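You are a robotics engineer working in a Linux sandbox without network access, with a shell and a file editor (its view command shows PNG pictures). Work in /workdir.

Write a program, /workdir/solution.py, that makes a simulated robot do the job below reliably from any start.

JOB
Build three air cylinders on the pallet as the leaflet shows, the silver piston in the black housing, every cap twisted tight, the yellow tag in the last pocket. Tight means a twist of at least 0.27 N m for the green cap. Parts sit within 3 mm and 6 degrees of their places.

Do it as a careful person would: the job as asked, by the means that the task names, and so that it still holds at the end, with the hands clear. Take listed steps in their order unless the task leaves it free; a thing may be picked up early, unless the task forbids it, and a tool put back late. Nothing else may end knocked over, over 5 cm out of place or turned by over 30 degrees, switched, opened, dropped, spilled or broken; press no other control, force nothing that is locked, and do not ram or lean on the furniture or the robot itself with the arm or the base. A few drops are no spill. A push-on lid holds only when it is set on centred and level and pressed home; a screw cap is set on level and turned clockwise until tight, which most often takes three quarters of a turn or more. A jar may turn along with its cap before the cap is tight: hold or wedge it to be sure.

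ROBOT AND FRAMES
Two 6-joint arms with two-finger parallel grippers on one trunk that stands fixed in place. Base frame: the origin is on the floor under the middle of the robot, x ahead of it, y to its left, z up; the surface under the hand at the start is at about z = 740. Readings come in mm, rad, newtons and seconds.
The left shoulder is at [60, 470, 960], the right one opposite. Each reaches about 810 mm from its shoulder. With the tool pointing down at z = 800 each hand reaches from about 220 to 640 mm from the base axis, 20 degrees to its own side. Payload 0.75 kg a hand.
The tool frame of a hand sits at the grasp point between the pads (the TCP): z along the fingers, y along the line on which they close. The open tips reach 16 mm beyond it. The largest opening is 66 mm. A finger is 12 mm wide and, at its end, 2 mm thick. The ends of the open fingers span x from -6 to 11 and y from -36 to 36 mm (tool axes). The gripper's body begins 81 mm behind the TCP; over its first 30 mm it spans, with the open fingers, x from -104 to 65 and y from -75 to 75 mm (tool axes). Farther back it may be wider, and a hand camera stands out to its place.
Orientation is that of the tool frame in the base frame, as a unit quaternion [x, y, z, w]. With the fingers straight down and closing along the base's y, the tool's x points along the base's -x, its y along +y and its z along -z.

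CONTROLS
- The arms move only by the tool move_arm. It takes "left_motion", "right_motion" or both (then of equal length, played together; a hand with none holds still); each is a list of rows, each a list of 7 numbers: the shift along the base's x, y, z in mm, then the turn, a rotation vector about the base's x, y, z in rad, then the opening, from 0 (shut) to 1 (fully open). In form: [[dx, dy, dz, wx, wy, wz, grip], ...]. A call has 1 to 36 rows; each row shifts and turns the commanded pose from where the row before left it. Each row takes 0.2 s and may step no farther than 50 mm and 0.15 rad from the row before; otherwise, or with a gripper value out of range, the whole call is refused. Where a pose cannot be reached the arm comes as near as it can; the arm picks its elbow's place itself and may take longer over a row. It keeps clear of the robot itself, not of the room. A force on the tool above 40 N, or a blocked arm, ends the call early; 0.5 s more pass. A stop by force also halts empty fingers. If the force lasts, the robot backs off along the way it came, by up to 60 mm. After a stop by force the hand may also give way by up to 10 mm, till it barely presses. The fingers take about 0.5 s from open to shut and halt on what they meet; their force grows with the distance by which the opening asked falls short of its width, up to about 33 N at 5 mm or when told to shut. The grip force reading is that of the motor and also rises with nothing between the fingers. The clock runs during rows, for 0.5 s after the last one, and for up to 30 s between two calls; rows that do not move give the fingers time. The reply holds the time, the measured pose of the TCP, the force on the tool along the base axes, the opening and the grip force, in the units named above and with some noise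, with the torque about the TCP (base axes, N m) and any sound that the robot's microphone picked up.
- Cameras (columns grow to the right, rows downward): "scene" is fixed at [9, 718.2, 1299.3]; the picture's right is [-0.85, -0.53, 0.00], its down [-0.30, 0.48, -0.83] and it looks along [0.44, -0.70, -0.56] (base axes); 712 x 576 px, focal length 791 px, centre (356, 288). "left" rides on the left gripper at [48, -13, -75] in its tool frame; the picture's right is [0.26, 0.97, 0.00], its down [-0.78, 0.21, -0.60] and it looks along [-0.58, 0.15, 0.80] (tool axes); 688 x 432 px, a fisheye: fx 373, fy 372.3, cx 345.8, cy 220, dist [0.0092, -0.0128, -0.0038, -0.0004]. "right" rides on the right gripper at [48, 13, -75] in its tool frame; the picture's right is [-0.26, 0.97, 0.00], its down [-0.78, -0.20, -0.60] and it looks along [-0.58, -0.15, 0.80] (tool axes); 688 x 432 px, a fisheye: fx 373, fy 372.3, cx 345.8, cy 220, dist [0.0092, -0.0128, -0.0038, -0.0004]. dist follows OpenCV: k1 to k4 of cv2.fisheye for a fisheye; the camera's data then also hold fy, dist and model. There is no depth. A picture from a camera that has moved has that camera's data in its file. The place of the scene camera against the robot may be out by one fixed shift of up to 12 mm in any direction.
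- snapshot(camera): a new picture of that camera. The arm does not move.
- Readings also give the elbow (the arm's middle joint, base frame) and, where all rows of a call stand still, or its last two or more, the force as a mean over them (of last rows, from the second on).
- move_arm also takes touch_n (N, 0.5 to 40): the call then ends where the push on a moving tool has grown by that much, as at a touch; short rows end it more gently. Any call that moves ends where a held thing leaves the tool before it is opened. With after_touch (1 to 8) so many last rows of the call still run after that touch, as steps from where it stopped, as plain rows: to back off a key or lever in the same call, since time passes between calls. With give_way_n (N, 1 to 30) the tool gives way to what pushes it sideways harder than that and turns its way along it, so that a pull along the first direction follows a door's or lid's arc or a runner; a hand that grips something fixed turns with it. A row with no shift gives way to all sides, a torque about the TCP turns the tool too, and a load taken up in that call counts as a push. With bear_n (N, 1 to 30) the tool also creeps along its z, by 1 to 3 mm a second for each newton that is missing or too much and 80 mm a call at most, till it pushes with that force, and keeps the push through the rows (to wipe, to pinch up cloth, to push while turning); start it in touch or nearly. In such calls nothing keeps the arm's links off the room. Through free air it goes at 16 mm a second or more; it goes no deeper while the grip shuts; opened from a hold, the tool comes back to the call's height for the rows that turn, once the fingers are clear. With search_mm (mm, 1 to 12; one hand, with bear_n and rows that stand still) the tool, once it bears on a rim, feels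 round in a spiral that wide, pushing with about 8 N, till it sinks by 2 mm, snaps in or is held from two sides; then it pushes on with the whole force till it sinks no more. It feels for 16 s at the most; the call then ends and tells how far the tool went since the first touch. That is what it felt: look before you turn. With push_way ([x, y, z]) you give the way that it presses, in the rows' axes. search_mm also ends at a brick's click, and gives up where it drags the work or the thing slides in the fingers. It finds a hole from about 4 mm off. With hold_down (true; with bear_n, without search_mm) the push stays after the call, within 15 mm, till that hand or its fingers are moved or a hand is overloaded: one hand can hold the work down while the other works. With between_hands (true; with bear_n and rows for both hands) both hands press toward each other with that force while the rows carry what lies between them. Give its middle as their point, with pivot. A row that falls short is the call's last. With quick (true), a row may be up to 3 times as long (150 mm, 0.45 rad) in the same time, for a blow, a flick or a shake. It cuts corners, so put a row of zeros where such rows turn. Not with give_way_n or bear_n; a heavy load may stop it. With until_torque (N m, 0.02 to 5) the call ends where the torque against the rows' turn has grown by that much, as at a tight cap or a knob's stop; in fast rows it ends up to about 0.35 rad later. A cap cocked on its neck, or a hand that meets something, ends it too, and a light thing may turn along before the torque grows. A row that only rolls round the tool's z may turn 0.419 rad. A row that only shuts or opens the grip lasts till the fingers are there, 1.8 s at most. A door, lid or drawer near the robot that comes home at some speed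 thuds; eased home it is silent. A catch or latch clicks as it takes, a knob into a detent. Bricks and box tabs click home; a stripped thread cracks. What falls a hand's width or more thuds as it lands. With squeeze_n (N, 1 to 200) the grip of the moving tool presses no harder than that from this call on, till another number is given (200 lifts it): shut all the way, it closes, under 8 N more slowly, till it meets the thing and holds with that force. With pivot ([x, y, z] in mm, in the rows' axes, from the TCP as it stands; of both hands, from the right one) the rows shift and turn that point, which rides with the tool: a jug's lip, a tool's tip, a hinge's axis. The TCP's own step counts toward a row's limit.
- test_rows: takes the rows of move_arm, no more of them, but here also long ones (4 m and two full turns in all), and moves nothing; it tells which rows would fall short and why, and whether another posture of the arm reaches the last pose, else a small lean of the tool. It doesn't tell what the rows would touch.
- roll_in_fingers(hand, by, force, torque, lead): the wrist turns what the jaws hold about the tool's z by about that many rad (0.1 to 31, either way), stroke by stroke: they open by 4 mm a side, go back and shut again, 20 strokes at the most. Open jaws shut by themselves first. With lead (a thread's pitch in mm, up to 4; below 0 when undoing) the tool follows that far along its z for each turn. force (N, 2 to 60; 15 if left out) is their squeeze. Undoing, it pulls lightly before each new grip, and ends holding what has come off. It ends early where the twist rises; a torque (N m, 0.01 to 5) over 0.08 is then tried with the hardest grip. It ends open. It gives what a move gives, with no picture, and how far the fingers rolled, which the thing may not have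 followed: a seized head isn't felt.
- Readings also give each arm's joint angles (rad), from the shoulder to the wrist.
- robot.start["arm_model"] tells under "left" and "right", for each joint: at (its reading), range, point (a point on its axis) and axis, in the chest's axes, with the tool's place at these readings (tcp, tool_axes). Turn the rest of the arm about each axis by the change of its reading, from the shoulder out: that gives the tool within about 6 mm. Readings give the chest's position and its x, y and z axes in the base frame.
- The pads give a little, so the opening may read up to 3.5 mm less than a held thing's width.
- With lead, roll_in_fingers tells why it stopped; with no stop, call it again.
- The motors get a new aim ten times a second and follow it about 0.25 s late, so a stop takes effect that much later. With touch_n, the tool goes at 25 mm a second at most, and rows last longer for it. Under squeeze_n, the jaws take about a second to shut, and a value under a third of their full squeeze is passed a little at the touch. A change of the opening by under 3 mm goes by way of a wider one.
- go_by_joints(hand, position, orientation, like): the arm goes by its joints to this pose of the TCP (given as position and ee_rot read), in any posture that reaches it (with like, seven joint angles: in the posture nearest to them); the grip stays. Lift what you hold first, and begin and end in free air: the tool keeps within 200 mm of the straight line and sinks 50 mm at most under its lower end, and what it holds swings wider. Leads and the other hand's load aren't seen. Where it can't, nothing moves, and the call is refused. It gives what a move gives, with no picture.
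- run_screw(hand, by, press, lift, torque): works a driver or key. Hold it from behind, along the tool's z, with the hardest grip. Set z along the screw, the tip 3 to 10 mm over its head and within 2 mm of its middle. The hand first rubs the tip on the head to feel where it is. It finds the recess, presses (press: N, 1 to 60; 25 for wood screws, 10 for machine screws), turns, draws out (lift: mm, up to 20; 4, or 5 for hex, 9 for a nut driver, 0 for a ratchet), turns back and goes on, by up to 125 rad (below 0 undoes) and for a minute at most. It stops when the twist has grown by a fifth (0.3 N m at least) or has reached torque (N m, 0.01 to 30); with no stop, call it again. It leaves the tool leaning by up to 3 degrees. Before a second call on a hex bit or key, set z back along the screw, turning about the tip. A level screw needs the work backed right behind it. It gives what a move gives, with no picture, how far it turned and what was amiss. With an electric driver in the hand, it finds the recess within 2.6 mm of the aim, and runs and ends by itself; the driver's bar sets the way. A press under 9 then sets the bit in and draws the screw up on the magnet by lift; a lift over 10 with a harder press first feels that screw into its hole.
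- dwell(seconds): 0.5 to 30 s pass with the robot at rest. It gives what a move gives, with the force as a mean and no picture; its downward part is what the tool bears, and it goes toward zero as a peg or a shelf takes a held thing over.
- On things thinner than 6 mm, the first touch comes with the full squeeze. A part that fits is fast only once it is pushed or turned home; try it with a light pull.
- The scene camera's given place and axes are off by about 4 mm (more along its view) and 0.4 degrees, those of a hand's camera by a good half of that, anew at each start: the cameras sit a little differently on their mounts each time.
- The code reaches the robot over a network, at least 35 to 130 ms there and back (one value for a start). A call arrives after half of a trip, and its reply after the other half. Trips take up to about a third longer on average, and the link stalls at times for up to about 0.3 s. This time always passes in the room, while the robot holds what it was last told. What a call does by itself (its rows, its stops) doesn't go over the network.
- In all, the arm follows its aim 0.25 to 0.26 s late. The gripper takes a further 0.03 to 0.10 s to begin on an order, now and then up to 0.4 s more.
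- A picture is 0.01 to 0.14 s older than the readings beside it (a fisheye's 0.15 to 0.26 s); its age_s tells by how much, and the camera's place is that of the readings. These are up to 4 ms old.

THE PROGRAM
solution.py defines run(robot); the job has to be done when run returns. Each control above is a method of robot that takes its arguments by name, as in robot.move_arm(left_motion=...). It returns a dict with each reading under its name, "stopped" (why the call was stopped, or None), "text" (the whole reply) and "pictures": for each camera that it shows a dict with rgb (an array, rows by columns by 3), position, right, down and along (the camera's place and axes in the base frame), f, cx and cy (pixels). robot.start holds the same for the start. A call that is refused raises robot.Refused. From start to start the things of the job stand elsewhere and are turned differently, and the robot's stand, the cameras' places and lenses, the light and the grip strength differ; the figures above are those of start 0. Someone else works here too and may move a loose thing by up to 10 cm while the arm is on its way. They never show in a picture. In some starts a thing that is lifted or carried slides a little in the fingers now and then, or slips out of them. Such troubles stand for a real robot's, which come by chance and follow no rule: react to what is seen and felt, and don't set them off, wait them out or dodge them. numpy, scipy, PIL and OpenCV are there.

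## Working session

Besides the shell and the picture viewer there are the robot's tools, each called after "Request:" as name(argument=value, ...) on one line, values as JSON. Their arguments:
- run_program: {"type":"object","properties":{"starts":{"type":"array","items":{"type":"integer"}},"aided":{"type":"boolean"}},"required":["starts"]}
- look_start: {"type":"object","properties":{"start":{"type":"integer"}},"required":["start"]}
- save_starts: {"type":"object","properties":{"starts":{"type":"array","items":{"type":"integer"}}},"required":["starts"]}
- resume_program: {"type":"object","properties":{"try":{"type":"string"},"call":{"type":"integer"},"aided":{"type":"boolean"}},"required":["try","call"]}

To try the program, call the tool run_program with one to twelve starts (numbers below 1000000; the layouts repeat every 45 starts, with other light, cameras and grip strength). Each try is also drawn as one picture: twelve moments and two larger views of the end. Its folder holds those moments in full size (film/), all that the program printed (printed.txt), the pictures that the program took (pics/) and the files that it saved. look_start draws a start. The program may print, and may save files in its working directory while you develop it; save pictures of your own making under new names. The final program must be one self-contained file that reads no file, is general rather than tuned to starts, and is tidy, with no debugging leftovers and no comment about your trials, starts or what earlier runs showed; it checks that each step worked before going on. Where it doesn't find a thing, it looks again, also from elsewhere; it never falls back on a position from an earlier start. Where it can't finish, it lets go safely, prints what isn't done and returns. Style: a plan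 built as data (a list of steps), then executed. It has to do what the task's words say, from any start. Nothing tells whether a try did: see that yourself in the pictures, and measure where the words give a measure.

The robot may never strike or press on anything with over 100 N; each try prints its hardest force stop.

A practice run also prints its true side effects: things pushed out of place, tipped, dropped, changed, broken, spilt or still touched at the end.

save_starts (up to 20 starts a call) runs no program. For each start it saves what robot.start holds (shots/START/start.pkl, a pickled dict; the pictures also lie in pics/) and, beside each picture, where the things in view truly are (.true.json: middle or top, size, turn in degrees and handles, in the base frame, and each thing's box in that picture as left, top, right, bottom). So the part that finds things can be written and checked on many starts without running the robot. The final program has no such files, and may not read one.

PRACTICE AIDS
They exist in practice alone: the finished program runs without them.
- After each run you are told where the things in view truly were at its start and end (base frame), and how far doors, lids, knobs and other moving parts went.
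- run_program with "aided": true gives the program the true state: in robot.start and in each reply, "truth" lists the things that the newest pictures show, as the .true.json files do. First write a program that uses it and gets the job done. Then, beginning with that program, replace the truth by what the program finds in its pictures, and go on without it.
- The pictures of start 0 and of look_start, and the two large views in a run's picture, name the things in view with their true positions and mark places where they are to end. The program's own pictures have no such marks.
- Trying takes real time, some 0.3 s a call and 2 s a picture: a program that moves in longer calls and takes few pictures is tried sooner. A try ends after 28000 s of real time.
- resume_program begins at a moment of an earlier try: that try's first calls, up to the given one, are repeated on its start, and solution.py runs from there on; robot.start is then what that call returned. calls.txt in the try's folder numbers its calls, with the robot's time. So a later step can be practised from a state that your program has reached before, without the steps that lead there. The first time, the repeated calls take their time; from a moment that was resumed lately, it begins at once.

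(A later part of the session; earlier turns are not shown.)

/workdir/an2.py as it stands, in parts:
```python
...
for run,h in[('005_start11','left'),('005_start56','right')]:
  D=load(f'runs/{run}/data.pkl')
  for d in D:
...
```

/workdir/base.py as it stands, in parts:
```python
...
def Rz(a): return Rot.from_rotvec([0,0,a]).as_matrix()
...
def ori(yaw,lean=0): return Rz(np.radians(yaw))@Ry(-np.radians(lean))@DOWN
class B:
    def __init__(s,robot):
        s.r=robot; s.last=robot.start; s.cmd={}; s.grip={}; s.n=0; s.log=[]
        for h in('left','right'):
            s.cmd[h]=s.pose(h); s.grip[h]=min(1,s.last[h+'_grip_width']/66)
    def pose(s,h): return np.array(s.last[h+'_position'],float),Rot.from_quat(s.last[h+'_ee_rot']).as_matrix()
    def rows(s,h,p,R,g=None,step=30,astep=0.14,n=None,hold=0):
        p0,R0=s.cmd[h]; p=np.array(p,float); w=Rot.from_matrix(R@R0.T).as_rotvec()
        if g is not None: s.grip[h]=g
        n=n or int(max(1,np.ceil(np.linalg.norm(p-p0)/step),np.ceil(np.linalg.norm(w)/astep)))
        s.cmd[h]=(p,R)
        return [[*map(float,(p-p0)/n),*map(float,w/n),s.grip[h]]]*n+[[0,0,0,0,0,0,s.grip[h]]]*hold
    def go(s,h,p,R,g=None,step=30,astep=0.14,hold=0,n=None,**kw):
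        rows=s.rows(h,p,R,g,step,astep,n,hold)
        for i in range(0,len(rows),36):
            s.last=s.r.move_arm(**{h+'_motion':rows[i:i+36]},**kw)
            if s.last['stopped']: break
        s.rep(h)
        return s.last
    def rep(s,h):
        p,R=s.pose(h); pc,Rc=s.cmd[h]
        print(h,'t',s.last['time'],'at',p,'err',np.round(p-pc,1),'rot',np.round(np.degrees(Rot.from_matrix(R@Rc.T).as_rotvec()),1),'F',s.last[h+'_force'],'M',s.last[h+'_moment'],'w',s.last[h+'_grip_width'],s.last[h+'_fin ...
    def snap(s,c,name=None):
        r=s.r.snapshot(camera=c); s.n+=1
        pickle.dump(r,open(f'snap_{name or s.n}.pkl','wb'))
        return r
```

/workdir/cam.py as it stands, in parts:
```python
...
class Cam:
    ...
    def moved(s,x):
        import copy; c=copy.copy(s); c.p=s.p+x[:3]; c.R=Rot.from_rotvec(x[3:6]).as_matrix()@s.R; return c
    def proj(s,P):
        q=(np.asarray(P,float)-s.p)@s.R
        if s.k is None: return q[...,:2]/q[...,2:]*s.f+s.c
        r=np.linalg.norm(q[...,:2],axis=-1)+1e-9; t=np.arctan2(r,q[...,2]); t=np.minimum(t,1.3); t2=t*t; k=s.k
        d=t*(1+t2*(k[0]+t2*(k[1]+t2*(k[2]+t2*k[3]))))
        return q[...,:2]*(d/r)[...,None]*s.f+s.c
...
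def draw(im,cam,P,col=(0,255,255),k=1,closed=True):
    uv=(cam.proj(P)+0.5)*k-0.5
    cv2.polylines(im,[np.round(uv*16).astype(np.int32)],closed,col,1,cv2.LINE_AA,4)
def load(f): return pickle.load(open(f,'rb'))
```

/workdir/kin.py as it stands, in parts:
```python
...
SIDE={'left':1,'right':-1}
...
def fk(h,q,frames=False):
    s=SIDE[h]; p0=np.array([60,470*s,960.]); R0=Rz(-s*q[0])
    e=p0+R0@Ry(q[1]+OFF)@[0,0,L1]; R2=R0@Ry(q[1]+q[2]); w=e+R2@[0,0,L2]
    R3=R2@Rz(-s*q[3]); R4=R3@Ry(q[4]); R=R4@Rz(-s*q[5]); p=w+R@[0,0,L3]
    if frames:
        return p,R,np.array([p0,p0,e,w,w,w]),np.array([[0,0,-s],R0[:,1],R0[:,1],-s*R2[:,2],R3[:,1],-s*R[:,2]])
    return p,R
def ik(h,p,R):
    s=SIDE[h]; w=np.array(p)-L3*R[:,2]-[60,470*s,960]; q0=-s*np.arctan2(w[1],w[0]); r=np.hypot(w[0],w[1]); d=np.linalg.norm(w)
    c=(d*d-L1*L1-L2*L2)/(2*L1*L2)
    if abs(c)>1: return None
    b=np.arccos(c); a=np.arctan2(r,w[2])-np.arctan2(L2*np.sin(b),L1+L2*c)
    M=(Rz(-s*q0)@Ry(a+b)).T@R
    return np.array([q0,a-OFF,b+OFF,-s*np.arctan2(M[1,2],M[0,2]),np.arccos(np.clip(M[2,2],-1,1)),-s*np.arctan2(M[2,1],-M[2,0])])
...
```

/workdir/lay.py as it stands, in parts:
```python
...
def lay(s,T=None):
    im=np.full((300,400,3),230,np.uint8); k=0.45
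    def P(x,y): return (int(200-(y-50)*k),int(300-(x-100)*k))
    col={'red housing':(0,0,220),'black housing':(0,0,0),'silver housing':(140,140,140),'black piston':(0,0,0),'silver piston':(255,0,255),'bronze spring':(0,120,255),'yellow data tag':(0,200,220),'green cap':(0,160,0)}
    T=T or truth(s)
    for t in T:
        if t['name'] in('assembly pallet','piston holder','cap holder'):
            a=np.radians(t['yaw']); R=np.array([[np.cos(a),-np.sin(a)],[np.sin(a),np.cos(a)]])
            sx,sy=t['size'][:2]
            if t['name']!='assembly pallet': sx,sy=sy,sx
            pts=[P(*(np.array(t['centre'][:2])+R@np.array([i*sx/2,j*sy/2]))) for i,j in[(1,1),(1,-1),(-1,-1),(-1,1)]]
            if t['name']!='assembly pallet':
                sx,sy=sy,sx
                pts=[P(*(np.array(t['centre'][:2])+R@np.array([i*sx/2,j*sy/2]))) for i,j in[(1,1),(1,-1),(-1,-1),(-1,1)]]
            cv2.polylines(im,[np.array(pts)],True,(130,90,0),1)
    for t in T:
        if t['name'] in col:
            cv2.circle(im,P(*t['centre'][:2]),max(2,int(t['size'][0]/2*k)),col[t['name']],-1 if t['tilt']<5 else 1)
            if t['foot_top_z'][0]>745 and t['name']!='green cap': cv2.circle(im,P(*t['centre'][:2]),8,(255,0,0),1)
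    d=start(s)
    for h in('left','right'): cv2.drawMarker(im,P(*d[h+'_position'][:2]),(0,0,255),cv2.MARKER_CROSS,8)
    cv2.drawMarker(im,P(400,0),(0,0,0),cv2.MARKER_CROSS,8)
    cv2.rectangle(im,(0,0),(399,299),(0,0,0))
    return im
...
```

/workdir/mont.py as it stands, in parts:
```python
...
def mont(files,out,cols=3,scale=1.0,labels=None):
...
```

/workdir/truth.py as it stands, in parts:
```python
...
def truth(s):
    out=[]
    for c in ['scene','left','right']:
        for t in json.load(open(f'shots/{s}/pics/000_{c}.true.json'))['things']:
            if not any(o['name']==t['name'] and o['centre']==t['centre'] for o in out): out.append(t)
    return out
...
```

View /workdir/v/a.png

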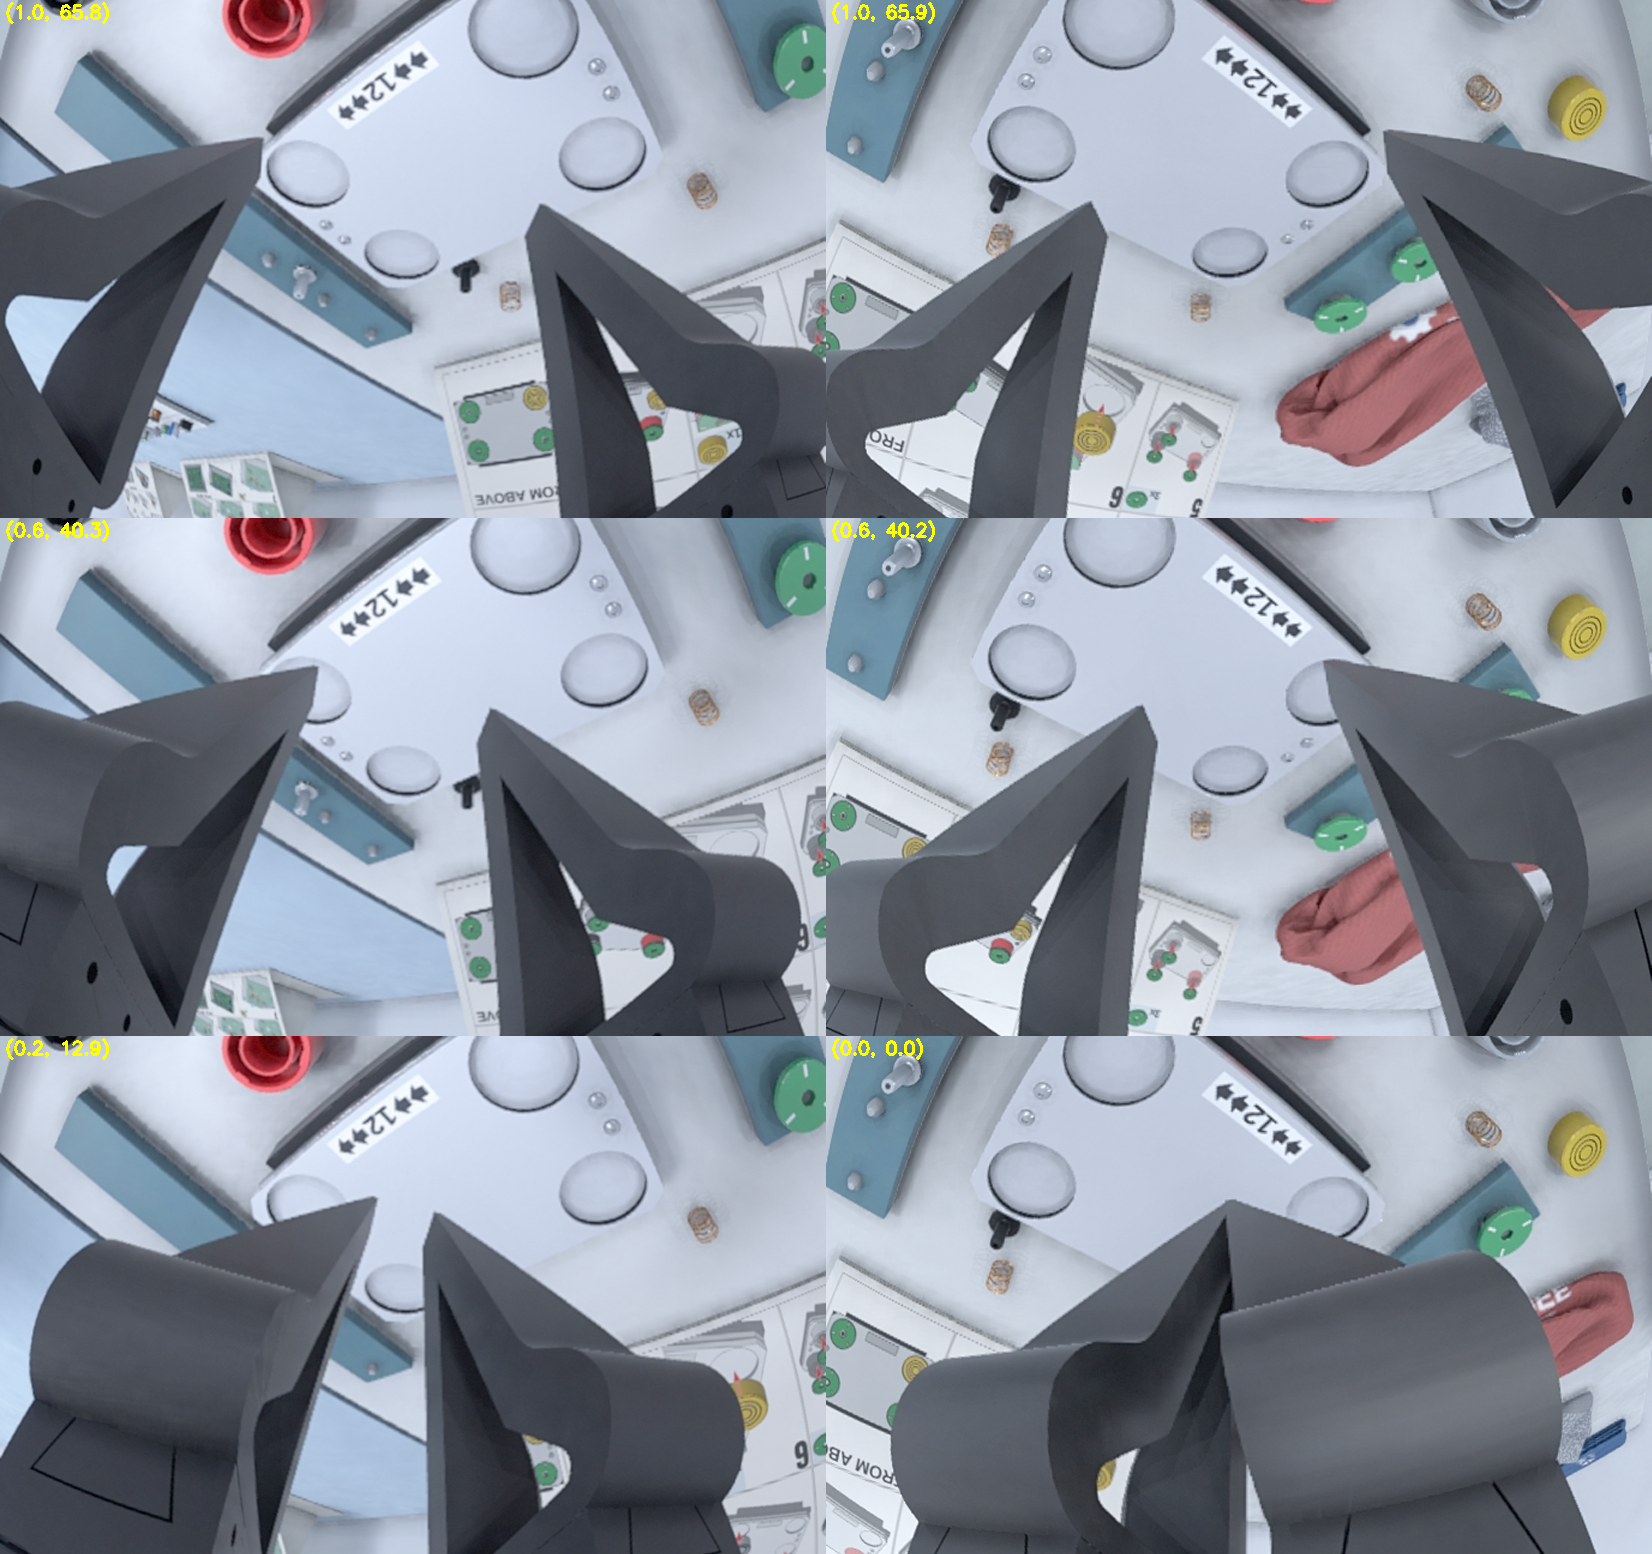

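```bash
cd /workdir; cat > an3.py <<'E'
from kin import *; from cam import *; from mont import *
D=load('runs/005_start11/data.pkl')
d=[d for d in D if d['h']=='right' and d['kind']=='lash'][0]
c=Cam(d['pic']); im=c.top([430,10],775,110,0.25,np.radians(-90))[...,::-1].copy()
for g in range(0,881,40):
    cv2.line(im,(g,0),(g,8),(0,0,255)); cv2.line(im,(0,g),(8,g),(0,0,255))
d=[d for d in D if d['h']=='left' and d['kind']=='lash'][0]
c=Cam(d['pic']); im2=c.top([430,10],775,110,0.25,np.radians(-90))[...,::-1].copy()
mont([im,im2],'v/a.png',2)
E
python3 an3.py
```

```text
(no output)
```

View /workdir/v/a.png

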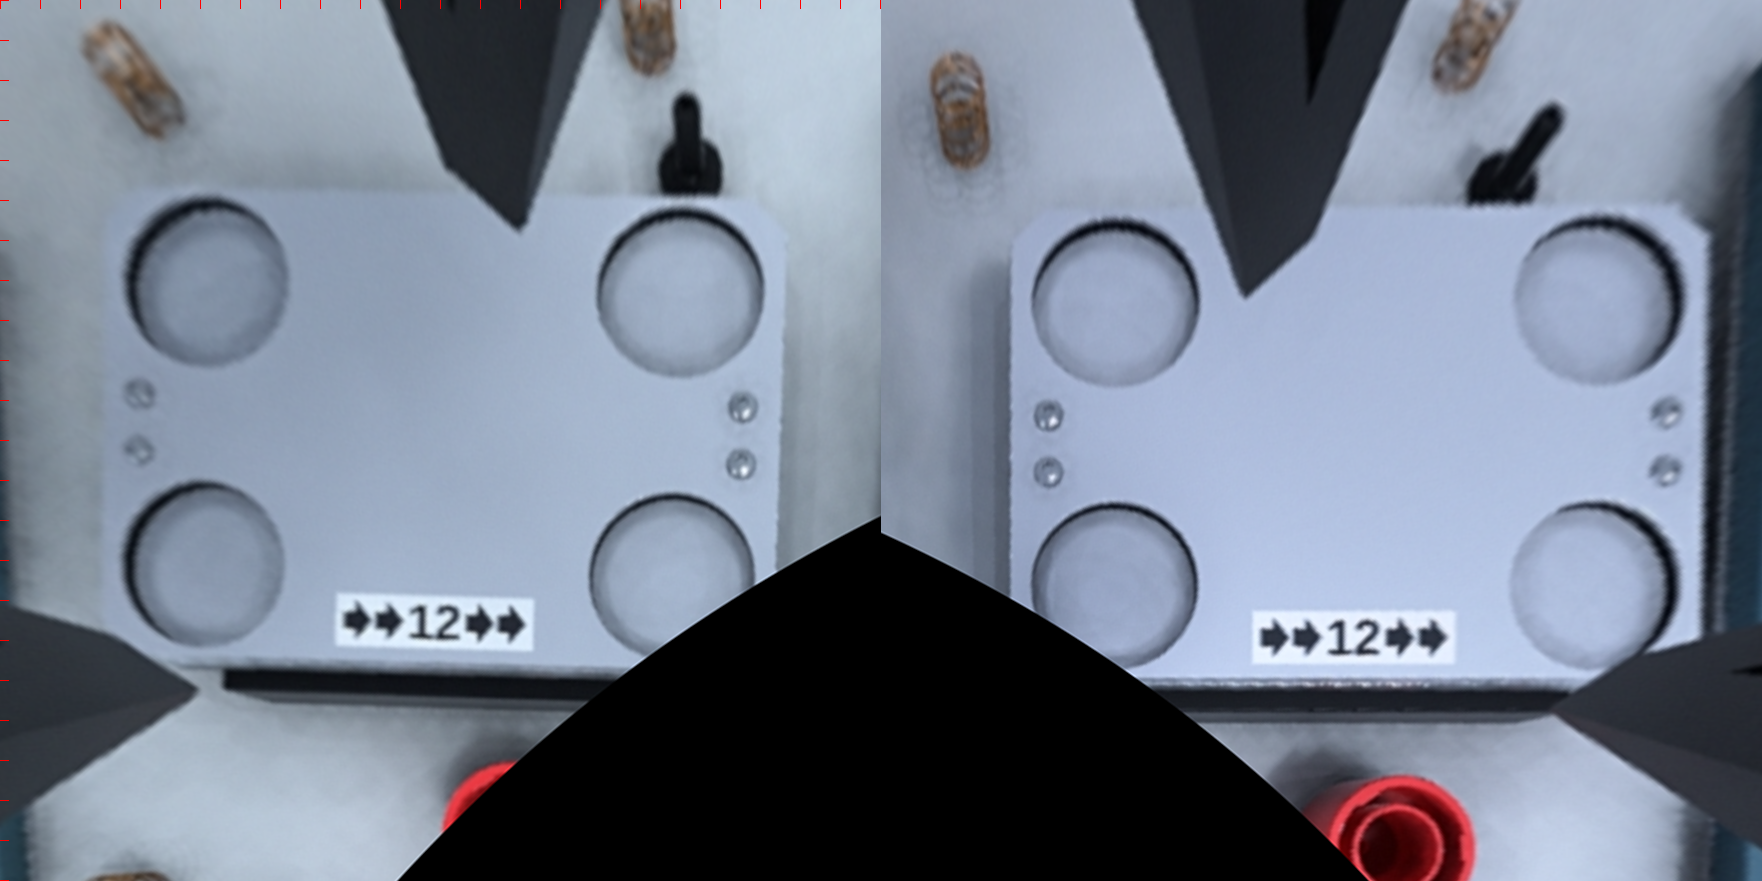

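```bash
cd /workdir; cat > an4.py <<'E'
from kin import *; from cam import *; from mont import *
np.set_printoptions(precision=2,suppress=True,linewidth=200)
D=load('runs/005_start11/data.pkl')
for h in SIDE:
  d=[d for d in D if d['h']==h and d['kind']=='grip'][0]
  c=Cam(d['pic']); p=np.array(d['m'][h+'_position']); R=Rot.from_quat(d['m'][h+'_ee_rot']).as_matrix()
  print(h,R.T@(c.p-p)); print(np.round(R.T@c.R,4).T.tolist())
h='left'; d=[d for d in D if d['h']==h and d['kind']=='grip'][0]; c=Cam(d['pic']); p=np.array(d['m'][h+'_position']); R=Rot.from_quat(d['m'][h+'_ee_rot']).as_matrix()
c.p=R.T@(c.p-p); c.R=R.T@c.R
def tri(name,s,obs):
    A=np.zeros((3,3)); b=np.zeros(3)
    for w,uv in obs:
        v=c.ray(np.array(uv)/1.2); o=c.p-[0,s*w/2,0]; M=np.eye(3)-np.outer(v,v); A+=M; b+=M@o
    X=np.linalg.solve(A,b); print(name,X,[c.proj(X+[0,s*w/2,0])*1.2-uv for w,uv in obs])
tri('R tip near',1,[(65.8,(542,204)),(40.3,(492,709-518)),(12.9,(435,1213-1036))])
tri('R tip far',1,[(65.8,(526,237)),(40.3,(477,742-518)),(12.9,(423,1247-1036))])
tri('L tip near',-1,[(65.8,(263,138)),(40.3,(317,667-518)),(12.9,(377,1197-1036))])
tri('L tip far',-1,[(65.8,(260,172)),(40.3,(313,703-518))])
tri('R apex',1,[(65.8,(557,273)),(40.3,(503,777-518)),(12.9,(439,1284-1036))])
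tri('L apex',-1,[(65.8,(224,200)),(40.3,(287,730-518)),(12.9,(358,1263-1036))])
tri('R crook',1,[(65.8,(665,402)),(40.3,(593,915-518)),(12.9,(504,1426-1036))])
tri('L crook',-1,[(65.8,(88,299)),(40.3,(177,846-518)),(12.9,(292,1391-1036))])
tri('L base',-1,[(65.8,(101,484)),(40.3,(176,1027-518))])
tri('R knee',1,[(65.8,(712,341)),(40.3,(640,848-518)),(12.9,(535,1357-1036))])
tri('L knee',-1,[(65.8,(98,217)),(40.3,(195,756-518)),(12.9,(309,1299-1036))])
E
python3 an4.py
```

```text
left [ 47.44 -12.23 -74.35]
[[0.2579, 0.9662, 0.0003], [-0.7747, 0.207, -0.5975], [-0.5773, 0.1538, 0.8019]]
right [ 48.43  13.29 -74.43]
[[-0.254, 0.9672, 0.0009], [-0.7765, -0.2033, -0.5965], [-0.5767, -0.1522, 0.8026]]
R tip near [ 6.87 -3.25 16.39] [array([-0.27,  0.54]), array([0.26, 0.03]), array([ 0.02, -0.61])]
R tip far [-2.57 -3.53 16.36] [array([-0.23, -0.7 ]), array([0.71, 0.42]), array([-0.48,  0.31])]
L tip near [ 6.43 -3.68 17.86] [array([ 0.  , -0.25]), array([ 0.19, -0.4 ]), array([-0.19,  0.65])]
L tip far [-1.19 -2.89 15.24] [array([-0.25,  0.98]), array([ 0.26, -0.98])]
R apex [ 0.31 -1.16 -1.26] [array([-0.13,  0.09]), array([-0.07,  1.63]), array([ 0.2 , -1.78])]
L apex [ 1.82 -4.74 -3.34] [array([ 0.06, -0.82]), array([0.13, 0.34]), array([-0.2 ,  0.49])]
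R crook [  8.51   2.74 -41.43] [array([-1.45,  1.72]), array([2.51, 0.87]), array([-0.95, -3.02])]
L crook [  8.84  -9.5  -42.21] [array([-0.67,  2.23]), array([ 0.48, -1.24]), array([ 0.17, -1.16])]
L base [-18.43 -10.09 -54.38] [array([ 0.1 , -0.43]), array([-0.08,  0.45])]
R knee [ 21.55   0.79 -42.23] [array([-0.7 ,  4.38]), array([0.07, 2.46]), array([ 0.87, -8.32])]
L knee [ 17.36  -9.38 -36.52] [array([ 1.47, -0.29]), array([-2.79, -0.22]), array([1.31, 0.55])]
```

```bash
cd /workdir; cat > edge.py <<'E'
from cam import *; from kin import *
from scipy.ndimage import map_coordinates
from scipy.optimize import least_squares
FING=np.array([[7,-1.5,18],[-7,-1.5,18],[7,4,18],[-7,4,18],[14,-1.5,-42],[-24,-1.5,-55],[22,28,-38],[-22,28,-38],[22,0,-40],[28,28,-62],[-25,28,-62],[28,0,-62]],float)
def finger_mask(c,p,R,w,grow=14):
    m=np.zeros(c.rgb.shape[:2],np.uint8)
    for s in(1,-1):
        P=(FING+[0,w/2,0])*[1,s,1]; t=np.linspace(0,1,12)[:,None,None,None]
        P=(P[:,None]*t+P[None]*(1-t)).reshape(-1,3)
        uv=c.proj(p+P@R.T); cv2.fillConvexPoly(m,cv2.convexHull(uv.astype(np.int32)),1)
    return cv2.dilate(m,cv2.getStructuringElement(cv2.MORPH_ELLIPSE,(2*grow+1,)*2))
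def samp(im,uv):
    uv=uv.astype(np.float32); sh=uv.shape[:-1]; uv=uv.reshape(-1,uv.shape[-2],2)
    o=cv2.remap(im,uv[...,0],uv[...,1],cv2.INTER_LINEAR,borderMode=cv2.BORDER_REPLICATE); return o.reshape(sh+o.shape[2:])
def normals(c,P,T,N):
    uv=c.proj(P); t=c.proj(P+0.1*T)-uv; n=np.stack([t[:,1],-t[:,0]],1); n/=np.linalg.norm(n,axis=1,keepdims=True)
    n*=np.sign(np.sum(n*(c.proj(P+0.1*N)-uv),1))[:,None]; return uv,n
def find(im,uv,n,L):
    s=np.arange(-L-1,L+1.01,0.5); tt=np.stack([-n[:,1],n[:,0]],1)
    pr=sum(samp(im,uv[:,None]+n[:,None]*s[None,:,None]+k*tt[:,None]) for k in(-1,0,1))/3
    g=pr[:,2:]-pr[:,:-2]; s=s[1:-1]; i=np.argmax(g[:,1:-1],1)+1; r=np.arange(len(g))
    a,b,cc=g[r,i-1],g[r,i],g[r,i+1]; off=np.clip(0.5*(a-cc)/np.minimum(a-2*b+cc,-1e-6),-1,1)
    return s[i]+0.5*off,b
def ring(c,r,n=40):
    a=np.linspace(0,2*np.pi,n,endpoint=False); N=np.stack([np.cos(a),np.sin(a),0*a],1); T=np.stack([-np.sin(a),np.cos(a),0*a],1)
    return np.array(c,float)+r*N,T,N
def seg(a,b,N,n=10):
    a=np.array(a,float); b=np.array(b,float); t=np.linspace(0.1,0.9,n)[:,None]
    return a+(b-a)*t,np.tile((b-a)/np.linalg.norm(b-a),(n,1)),np.tile(np.array(N,float),(n,1))
E
cat > ba.py <<'E'
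import sys
from edge import *; from mont import *; from truth import *
np.set_printoptions(precision=2,suppress=True,linewidth=200)
T=truth(11); pal=T[0]
objs=[t for t in T if t['name'] in('green cap','red housing','yellow data tag')]
g0=np.array([59,35,20.6,25,6.5,0,-48.5,0,20,20,20]+[0,0,0]*len(objs),float)
def model(g):
    out=[]; R=Rz(np.radians(pal['yaw'])); o=np.array([*pal['centre'][:2],775])
    def add(k,P,T,N): out.append((k,o+P@R.T,T@R.T,N@R.T))
    for a in(1,-1):
        for b in(1,-1): add('L',*ring([a*g[0],b*g[1],0],g[2]))
    cx,cy=g[5],g[6]
    for s in(1,-1):
        add('L',*seg([cx-g[3],cy+s*g[4],g[7]],[cx+g[3],cy+s*g[4],g[7]],[0,-s,0],14)); add('L',*seg([cx+s*g[3],cy-g[4],g[7]],[cx+s*g[3],cy+g[4],g[7]],[-s,0,0],5))
    for i,t in enumerate(objs):
        k=t['name'][0]; out.append((k,*ring(np.array([*t['centre'][:2],t['foot_top_z'][1]])+g[11+3*i:14+3*i],g[8+'gry'.index(k)])))
    return out
def chans(rgb):
    f=cv2.GaussianBlur(rgb.astype(np.float32),(0,0),0.7); r,g,b=cv2.split(f)
    return dict(L=np.log(f.mean(2)+20),g=-(g-b)/60,r=-(r-g)/100,y=-(g-b)/100)
def obs(c,ch,mask,M,L):
    O=[]
    for j,(k,P,Tn,N) in enumerate(M):
        uv,n=normals(c,P,Tn,N); ok=(uv>6).all(1)&(uv<[681,425]).all(1)&((P-c.p)@c.R[:,2]>20)
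        if k!='L': ok&=np.sum((P-c.p)*N,1)>0
        ok[ok]&=mask[uv[ok,1].astype(int),uv[ok,0].astype(int)]==0
        if ok.sum()<3: continue
        d,s=find(ch[k],uv[ok],n[ok],L); good=s>0.015; idx=np.nonzero(ok)[0][good]
        O.append((j,idx,(uv[ok]+n[ok]*d[:,None])[good],n[ok][good]))
    return O
def res(c,M,O): 
    P=np.concatenate([M[j][1][i] for j,i,_,_ in O]); return np.sum((c.proj(P)-np.concatenate([o[2] for o in O]))*np.concatenate([o[3] for o in O]),1)
out={}
for run in sys.argv[1:]:
    D=[d for d in load(f'runs/{run}/data.pkl') if d['kind'] in('pose','lash')]; g=g0.copy(); M=model(g)
    for d in D:
        h=d['h']; c=d['c']=Cam(d['pic']); d['p']=np.array(d['m'][h+'_position']); d['R']=Rot.from_quat(d['m'][h+'_ee_rot']).as_matrix()
        d['mask']=finger_mask(c,d['p'],d['R'],66); d['ch']=chans(c.rgb); x=np.zeros(6)
        for L in(20,16,12,8,5,3,3):
            O=obs(c.moved(x),d['ch'],d['mask'],M,L)
            x=least_squares(lambda x:np.r_[res(c.moved(x),M,O),x[:3]*L/20,x[3:]*L*10],x,loss='cauchy',f_scale=L/5,x_scale=[1,1,1,.005,.005,.005]).x
        d['x']=x
    for it in range(3):
        A=np.zeros((len(g),)*2); b=np.zeros(len(g)); Ms=[model(g+1e-3*e) for e in np.eye(len(g))]
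        for d in D:
            c=d['c']; O=obs(c.moved(d['x']),d['ch'],d['mask'],M,2.5)
            s=least_squares(lambda x:res(c.moved(x),M,O),d['x'],loss='cauchy',f_scale=.4,x_scale=[1,1,1,.005,.005,.005]); d['x']=s.x
            cc=c.moved(s.x); r=res(cc,M,O); w=1/np.sqrt(1+(r/.4)**2); d['rms']=np.median(abs(r)); d['n']=len(r)
            Jx=np.stack([(res(c.moved(s.x+1e-5*e),M,O)-r)/1e-5 for e in np.eye(6)],1)*w[:,None]; Jg=np.stack([(res(cc,m,O)-r)/1e-3 for m in Ms],1)*w[:,None]
            d['H']=Jx.T@Jx
            if d['rms']>0.45: continue
            Jg=Jg-Jx@np.linalg.lstsq(Jx,Jg,rcond=None)[0]; A+=Jg.T@Jg; b+=Jg.T@(r*w)
        pw=np.r_[np.full(11,.1),np.full(len(g)-11,30)]; g=g-np.linalg.solve(A+np.diag(pw),b+pw*(g-g0)); M=model(g)
    print(g); print(np.array([d['rms'] for d in D]))
    ims=[]
    for d in D[::11][:6]:
        im=d['c'].rgb[...,::-1].copy(); im[...,2]+=d['mask']*40
        for k,P,_,_ in M: draw(im,d['c'].moved(d['x']),P)
        ims.append(im)
    mont(ims,'v/a.png',3,.9)
    pickle.dump([{k:v for k,v in d.items() if k not in('ch','mask')} for d in D],open(f'runs/{run}/fit.pkl','wb'))
E
time python3 ba.py 005_start11 005_start56
```

```text
[ 59.43  35.04  20.69  25.12   6.61  -0.   -47.95   0.7   19.79  19.72  19.16  -0.13  -0.15  -0.12  -0.06  -0.11  -0.12   0.02  -0.15  -0.08  -0.06   0.1    0.16  -0.07  -0.     0.1 ]
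[0.16 0.16 0.15 0.19 0.13 0.2  0.17 0.11 0.2  0.12 0.18 0.24 0.1  0.17 0.12 0.15 0.13 0.2  0.13 0.22 0.15 0.17 0.11 0.14 0.12 0.09 0.11 0.11 0.11 0.11 0.11 0.13 0.1  0.11 0.15 0.16 0.24 0.18 0.19
 0.18 0.15 0.14 0.14 0.15 0.14 0.11 0.16 0.16 0.12 0.22 0.16 0.16 0.2  0.21 0.15 0.21 0.12 0.13 0.13 0.13 0.13 0.12 0.12 0.14 0.14 0.12 0.14 0.14]
[ 59.41  35.03  20.66  25.1    6.6    0.   -47.95   0.69  19.8   19.73  19.27  -0.12  -0.14  -0.1   -0.06  -0.09  -0.1    0.03  -0.14  -0.05  -0.08   0.07   0.19  -0.08   0.02   0.09]
[0.19 0.16 0.16 0.23 0.11 0.18 0.16 0.1  0.23 0.15 0.15 0.18 0.13 0.19 0.14 0.16 0.11 0.17 0.15 0.21 0.16 0.16 0.13 0.13 0.12 0.12 0.11 0.12 0.12 0.2  0.14 0.13 0.12 0.12 0.16 0.13 0.22 0.19 0.15
 0.13 0.16 0.11 0.13 0.15 0.13 0.08 0.16 0.21 0.14 0.19 0.17 0.15 0.16 0.17 0.14 0.19 0.13 0.12 0.14 0.12 0.14 0.14 0.11 0.13 0.12 0.13 0.15 0.12]
real	0m49.294s
user	0m47.764s
sys	0m1.198s
```

View /workdir/v/a.png

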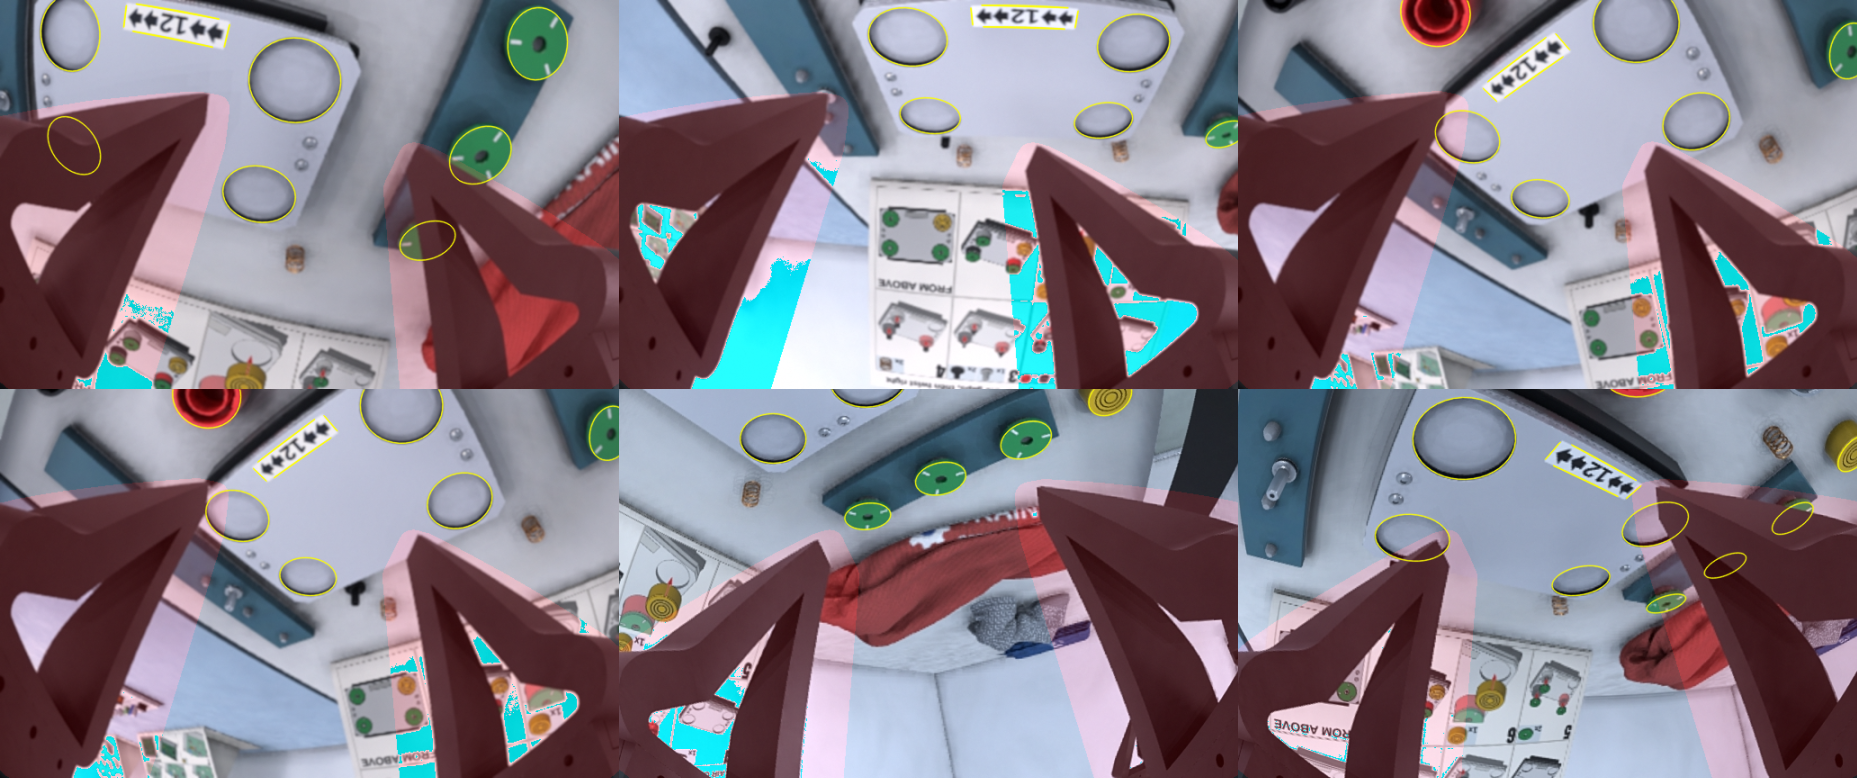

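```bash
cd /workdir; cat > an5.py <<'E'
from edge import *
np.set_printoptions(precision=2,suppress=True,linewidth=200)
for run in['005_start11','005_start56']:
  D=load(f'runs/{run}/fit.pkl')
  for h in SIDE:
    print(run,h)
    for d in D:
        if d['h']==h and d['kind']=='lash' and run[-1]=='1': print(d['j'],d['sg'],d['x'][:3],np.degrees(d['x'][3:]))
    X=np.array([np.r_[d['x'][:3],np.degrees(d['x'][3:])] for d in D if d['h']==h and d['kind']=='pose']); print('mean',X.mean(0),'sd',X.std(0))
E
python3 an5.py
```

```text
005_start11 left
0 1 [3.01 5.6  1.04] [0.66 0.61 0.21]
0 -1 [3.06 5.58 0.8 ] [0.69 0.6  0.22]
1 1 [3.11 5.76 0.92] [0.63 0.63 0.19]
1 -1 [2.97 5.38 1.1 ] [0.7  0.55 0.24]
2 1 [3.09 5.84 0.91] [0.72 0.6  0.23]
2 -1 [2.87 5.54 0.85] [0.67 0.56 0.24]
3 1 [2.76 5.45 0.76] [0.68 0.61 0.24]
3 -1 [3.08 5.4  0.61] [0.72 0.55 0.22]
4 1 [3.07 5.74 0.89] [0.75 0.62 0.22]
4 -1 [3.14 5.42 1.02] [0.57 0.49 0.22]
5 1 [2.8  5.55 0.76] [0.72 0.6  0.22]
5 -1 [3.17 5.7  1.09] [0.72 0.57 0.  ]
mean [2.49 5.77 0.65 0.56 0.63 0.21] sd [1.53 0.99 1.15 0.39 0.19 0.19]
005_start11 right
0 1 [ 3.53 -6.42  1.84] [0.91 1.34 1.91]
0 -1 [ 3.57 -6.3   1.77] [0.94 1.36 1.91]
1 1 [ 3.62 -6.2   2.1 ] [0.95 1.44 1.87]
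1 -1 [ 3.69 -6.49  2.1 ] [0.95 1.36 1.9 ]
2 1 [ 3.6  -6.8   2.34] [0.87 1.47 1.9 ]
2 -1 [ 3.46 -6.62  2.12] [0.95 1.33 1.91]
3 1 [ 3.54 -6.45  1.93] [0.99 1.37 1.91]
3 -1 [ 3.72 -6.5   1.93] [0.9  1.28 1.92]
4 1 [ 3.12 -6.91  2.01] [0.81 1.62 1.94]
4 -1 [ 3.94 -6.44  1.79] [0.96 1.3  1.88]
5 1 [ 3.74 -6.54  2.07] [0.94 1.33 1.89]
5 -1 [ 3.62 -6.44  1.83] [0.95 1.34 1.89]
mean [ 3.92 -6.4   1.86  0.92  1.28  1.76] sd [1.24 0.67 1.21 0.91 0.84 0.63]
005_start56 left
mean [3.8  2.5  1.88 0.38 0.53 0.18] sd [0.69 1.18 0.69 0.39 0.16 0.19]
005_start56 right
mean [ 6.49 -4.86 -0.88  0.95  1.34  1.93] sd [1.41 2.28 1.44 0.93 0.8  0.6 ]
```

```bash
cd /workdir; cat > an6.py <<'E'
from edge import *
np.set_printoptions(precision=2,suppress=True,linewidth=220)
def pred(h,d,th):
    q=d['q']; p,R,pts,ax=fk(h,q,True)
    # gravity torque of a crude mass model (N m)
    ms=[(0.8,(pts[1]+pts[2])/2,1),(0.7,(pts[2]+pts[3])/2,2),(0.2,pts[3],3),(0.9,p-R[:,2]*120,5)]
    tau=np.array([sum(np.dot(ax[j],np.cross(c-pts[j],[0,0,-9.81e-3*m])) for m,c,k in ms if k>=j) for j in range(6)])
    dq=np.radians(th[:6]+th[12:18]*tau+th[24:30]*d['sg6'])
    p2,R2=fk(h,q+dq); cp=R.T@(d['c'].p-p); cR=R.T@d['c'].R
    Rb=Rot.from_rotvec(np.radians(th[21:24])).as_matrix(); p2=pts[0]+th[18:21]+Rb@(p2-pts[0]); R2=Rb@R2
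    cp2=p2+R2@(cp+th[6:9]); cR2=R2@Rot.from_rotvec(np.radians(th[9:12])).as_matrix()@cR
    return np.r_[cp2-d['c'].p,Rot.from_matrix(cR2@d['c'].R.T).as_rotvec()],tau
for name,act in[('off+mount',range(12)),('+comp',list(range(12))+[13,14,15,16]),('+base',list(range(12))+[13,14,15,16]+list(range(18,24))),('+lash',list(range(12))+[13,14,15,16]+list(range(24,30)))]:
 print(name); act=list(act)
 for run in['005_start11','005_start56']:
  for h in SIDE:
    D=[d for d in load(f'runs/{run}/fit.pkl') if d['h']==h]; prev=None
    for d in D:
        d['q']=ik(h,d['p'],d['R']); d['L']=np.linalg.cholesky(np.linalg.inv(np.linalg.inv(d['H'])*0.5**2+np.diag([.15]*3+[.0006]*3)**2)).T
        d['sg6']=np.zeros(6) if prev is None else np.sign(d['q']-prev); prev=d['q']
    D=[d for d in D if d['kind']=='pose']
    def full(x): th=np.zeros(30); th[act]=x; return th
    s=least_squares(lambda x:np.r_[np.concatenate([d['L']@(pred(h,d,full(x))[0]-d['x']) for d in D]),x*0.2],np.zeros(len(act)),loss='soft_l1')
    E=np.array([pred(h,d,full(s.x))[0]-d['x'] for d in D]); E[:,3:]*=57.3
    print(h,int(s.cost),s.x,'|',E.std(0))
print(pred(h,D[0],full(s.x))[1])
E
python3 an6.py
```

```text
off+mount
left 132 [-0.4   0.14 -0.16  0.46  0.81 -3.31  0.71  1.15 -1.5  -0.14  0.12 -2.86] | [0.47 0.62 0.67 0.24 0.11 0.11]
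right 159 [-1.27 -0.34  0.34  2.82  0.26 -4.93  0.46  2.16 -0.47  0.04 -0.04  0.78] | [0.91 0.47 0.65 0.12 0.26 0.15]
left 126 [-0.47  0.16 -0.21  0.42  0.77  0.75 -1.86  1.94 -1.82  0.01 -0.03  1.25] | [0.4  0.72 0.72 0.24 0.09 0.09]
right 134 [-1.23 -0.42  0.44  2.75  0.38 -1.67 -1.98 -2.41  3.33 -0.11 -0.13 -2.53] | [0.98 0.43 0.83 0.13 0.27 0.1 ]
+comp
left 126 [-0.4   0.24 -0.92  0.45  0.74 -2.58  0.85  1.74 -1.5  -0.14  0.18 -2.15 -0.02  0.2  -0.31 -0.  ] | [0.41 0.65 0.67 0.23 0.11 0.09]
right 150 [-1.27 -0.04 -0.34  2.82  0.25 -3.72  0.61  1.12 -0.36  0.04 -0.07 -0.43 -0.04  0.18  0.35 -0.12] | [0.88 0.44 0.67 0.11 0.27 0.15]
left 118 [-0.46  0.52 -1.21  0.41  0.74  0.53 -1.98  1.84 -1.83  0.   -0.    1.01 -0.04  0.25 -0.2  -0.09] | [0.35 0.76 0.7  0.24 0.09 0.08]
right 124 [-1.24 -0.57  0.27  2.78  0.4  -1.22 -2.05 -2.74  3.6  -0.11 -0.14 -3.    0.01  0.06  0.3  -0.13] | [0.97 0.39 0.81 0.13 0.28 0.09]
+base
left 100 [-0.11  0.31 -0.78  0.65  0.7  -0.68  0.98  3.32 -1.33 -0.04  0.21 -0.4  -0.01  0.21 -0.08 -0.28  1.56  0.56  0.11 -0.01 -0.45  0.11] | [0.37 0.69 0.69 0.26 0.12 0.09]
right 121 [-0.47  1.42 -0.45  2.94  0.14 -2.73  0.58  0.89  0.05  0.18 -0.05 -1.17 -0.06  0.13  0.65 -0.    2.28 -3.5   2.3   0.68 -0.55 -0.46] | [0.79 0.34 0.62 0.11 0.28 0.14]
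left 74 [-0.09  0.6  -0.68  0.67  0.75  0.1  -2.27  1.31 -1.88  0.14  0.09  0.35 -0.01  0.14 -0.09 -0.42  2.2   1.31 -0.29 -0.06 -0.63  0.1 ] | [0.31 0.74 0.74 0.27 0.11 0.07]
right 79 [-0.46  0.04 -0.26  2.9   0.4  -2.96 -2.86 -0.96  3.33 -0.04 -0.   -0.98 -0.    0.05 -0.01  0.03  1.49 -3.93 -0.05  0.02 -0.19 -0.45] | [0.84 0.32 0.71 0.13 0.28 0.09]
+lash
left 120 [-0.4   0.15 -0.54  0.46  0.72 -2.36  0.82  1.93 -1.57 -0.15  0.18 -1.92 -0.01  0.11 -0.47  0.05 -0.   -0.03 -0.04 -0.04 -0.02 -0.01] | [0.39 0.63 0.69 0.23 0.1  0.09]
right 139 [-1.29 -0.07 -0.23  2.84  0.29 -4.28  0.49  1.71 -0.29  0.05 -0.08  0.1  -0.03  0.15  0.36 -0.19  0.   -0.02 -0.04 -0.03 -0.06 -0.04] | [0.88 0.4  0.64 0.1  0.27 0.14]
left 111 [-0.46  0.59 -1.33  0.43  0.78  1.06 -1.77  2.22 -1.88 -0.01 -0.02  1.56 -0.05  0.27 -0.47 -0.24 -0.01  0.02  0.02 -0.07  0.02 -0.02] | [0.35 0.75 0.68 0.23 0.08 0.08]
right 116 [-1.24 -0.6   0.33  2.77  0.35 -2.43 -2.25 -1.85  3.68 -0.11 -0.13 -1.79  0.01  0.05  0.23  0.01  0.   -0.03 -0.07 -0.01 -0.04  0.01] | [0.92 0.35 0.76 0.12 0.29 0.1 ]
[ 0.    9.65  4.27 -0.02  0.11  0.  ]
```

```bash
cd /workdir; sed -i 's/^        s.rep(h)$/        if s.verbose: s.rep(h)/; s/^class B:/class B:\n    verbose=False/' base.py; cat > exp.py <<'E'
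import sys; sys.path.insert(0,'/workdir')
from kin import fk,ik,q6,SIDE
def run(robot):
    b=B(robot); data=[]; h='left'
    b.go('right',[280,-330,1000],ori(30))
    def rec(k): data.append(dict(kind=k,cmd=b.cmd[h],m={a:v for a,v in b.last.items() if a not in('truth','pictures')}))
    R=ori(-45,10); p=np.array([430,40,850.]); b.go(h,p+[0,0,100],R,g=0.3); b.go(h,p,R); q=ik(h,p,R)
    for sg,n in((1,12),(-1,20),(1,20)):
        for i in range(n):
            q=q+sg*0.0025*np.array([1,1,-1,1,1,1]); b.go(h,*fk(h,q)); rec('stair')
    for i in range(3): b.last=robot.dwell(seconds=2); rec('dwell')
    p=np.array([430,40,815.]); b.go(h,p,R); rec('down')
    for i in range(22):
        p=p-[0,0,1.5]; b.go(h,p,R); rec('down')
    for i in range(14):
        p=p+[0,0,2]; b.go(h,p,R); rec('up')
    b.go(h,[430,40,830],R); b.go(h,[430,40,810],R); rec('pre')
    b.go(h,[430,40,775],R,step=2,touch_n=3); rec('touch'); print(b.last['text'][:600])
    b.go(h,b.cmd[h][0]+[0,0,30],R); rec('after')
    b.go(h,b.cmd[h][0]+[0,0,-10],R); rec('after')
    pickle.dump(data,open('data.pkl','wb'))
E
cat base.py exp.py > solution.py
```

```text
(no output)
```

Request:
run_program(starts=[11])

```text
start 11: the program ran to its end; ended at 85 s after 100 calls; force stops 0; side effects: none; picture: runs/006_start11/film.png
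truly, at the start (base frame, mm): assembly pallet middle [430.0, 10.0, 757.0], turned -90.0 degrees; red housing middle [329.0, -8.0, 752.0], turned 13.0 degrees; black piston middle [387.0, -200.0, 750.0], turned 124.0 degrees; bronze spring middle [541.0, 112.0, 748.0], turned 105.0 degrees; black housing middle [229.0, -65.0, 752.0], turned -88.0 degrees; silver piston middle [456.0, -130.0, 764.0], turned 48.0 degrees; bronze spring middle [562.0, -35.0, 748.0], turned 103.0 degrees; silver housing middle [265.0, 58.0, 752.0], turned -74.0 degrees; black piston middle [525.0, -48.0, 750.0], turned -96.0 degrees; bronze spring middle [306.0, 112.0, 748.0], turned 174.0 degrees; yellow data tag middle [253.0, 171.0, 749.0], turned -92.0 degrees; green cap middle [329.0, 176.0, 765.0], turned -86.0 degrees; green cap middle [401.0, 181.0, 765.0], turned -86.0 degrees; green cap middle [473.0, 187.0, 765.0], turned -86.0 degrees; cap holder middle [401.0, 181.0, 752.0], turned -86.0 degrees; red t-shirt middle [483.0, 368.0, 764.0]
truly, at the end (base frame, mm): assembly pallet middle [432.0, 8.0, 757.0], turned -90.0 degrees; red housing middle [329.0, -8.0, 752.0], turned 13.0 degrees; black piston middle [387.0, -200.0, 750.0], turned 124.0 degrees; bronze spring middle [541.0, 112.0, 748.0], turned 105.0 degrees; black housing middle [229.0, -65.0, 752.0], turned -88.0 degrees; silver piston middle [456.0, -130.0, 764.0], turned 48.0 degrees; bronze spring middle [562.0, -35.0, 748.0], turned 103.0 degrees; silver housing middle [265.0, 58.0, 752.0], turned -74.0 degrees; black piston middle [525.0, -48.0, 750.0], turned -96.0 degrees; bronze spring middle [306.0, 112.0, 748.0], turned 174.0 degrees; yellow data tag middle [253.0, 171.0, 749.0], turned -92.0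 degrees; green cap middle [329.0, 176.0, 765.0], turned -86.0 degrees; green cap middle [401.0, 181.0, 765.0], turned -86.0 degrees; green cap middle [473.0, 187.0, 765.0], turned -86.0 degrees; cap holder middle [401.0, 181.0, 752.0], turned -86.0 degrees; piston holder middle [406.0, -139.0, 750.0], turned -92.0 degrees
time: 83.9
left_position: [428.0, 43.8, 808.5]
left_ee_rot: [0.382, 0.92, -0.035, 0.074]
left_force: [-3.7, 3.5, -0.4]
left_moment: [-0.15, -0.15, -0.01]
left_grip_width: 20.6
left_finger_force: 0.2
left_joint angles: [0.86, 0.796, 0.0, 1.192, -0.007, 0.99, 0.075]
left_elbow: [227.4, 274.8, 1128.4]
right_position: [277.0, -328.1, 1004.8]
right_ee_rot: [-0.257, 0.966, 0.006, -0.002]
right_force: [0.4, 0.6, -0.3]
right_moment: [0.01, -0.02, -0.02]
right_grip_width: 66.0
right_finger_force: 0.1
right_joint angles: [0.569, -0.311, 0.0, 2.08, 0.012, 1.372, 0.045]
right_elbow: [30.8, -490.0, 1266.8]
```

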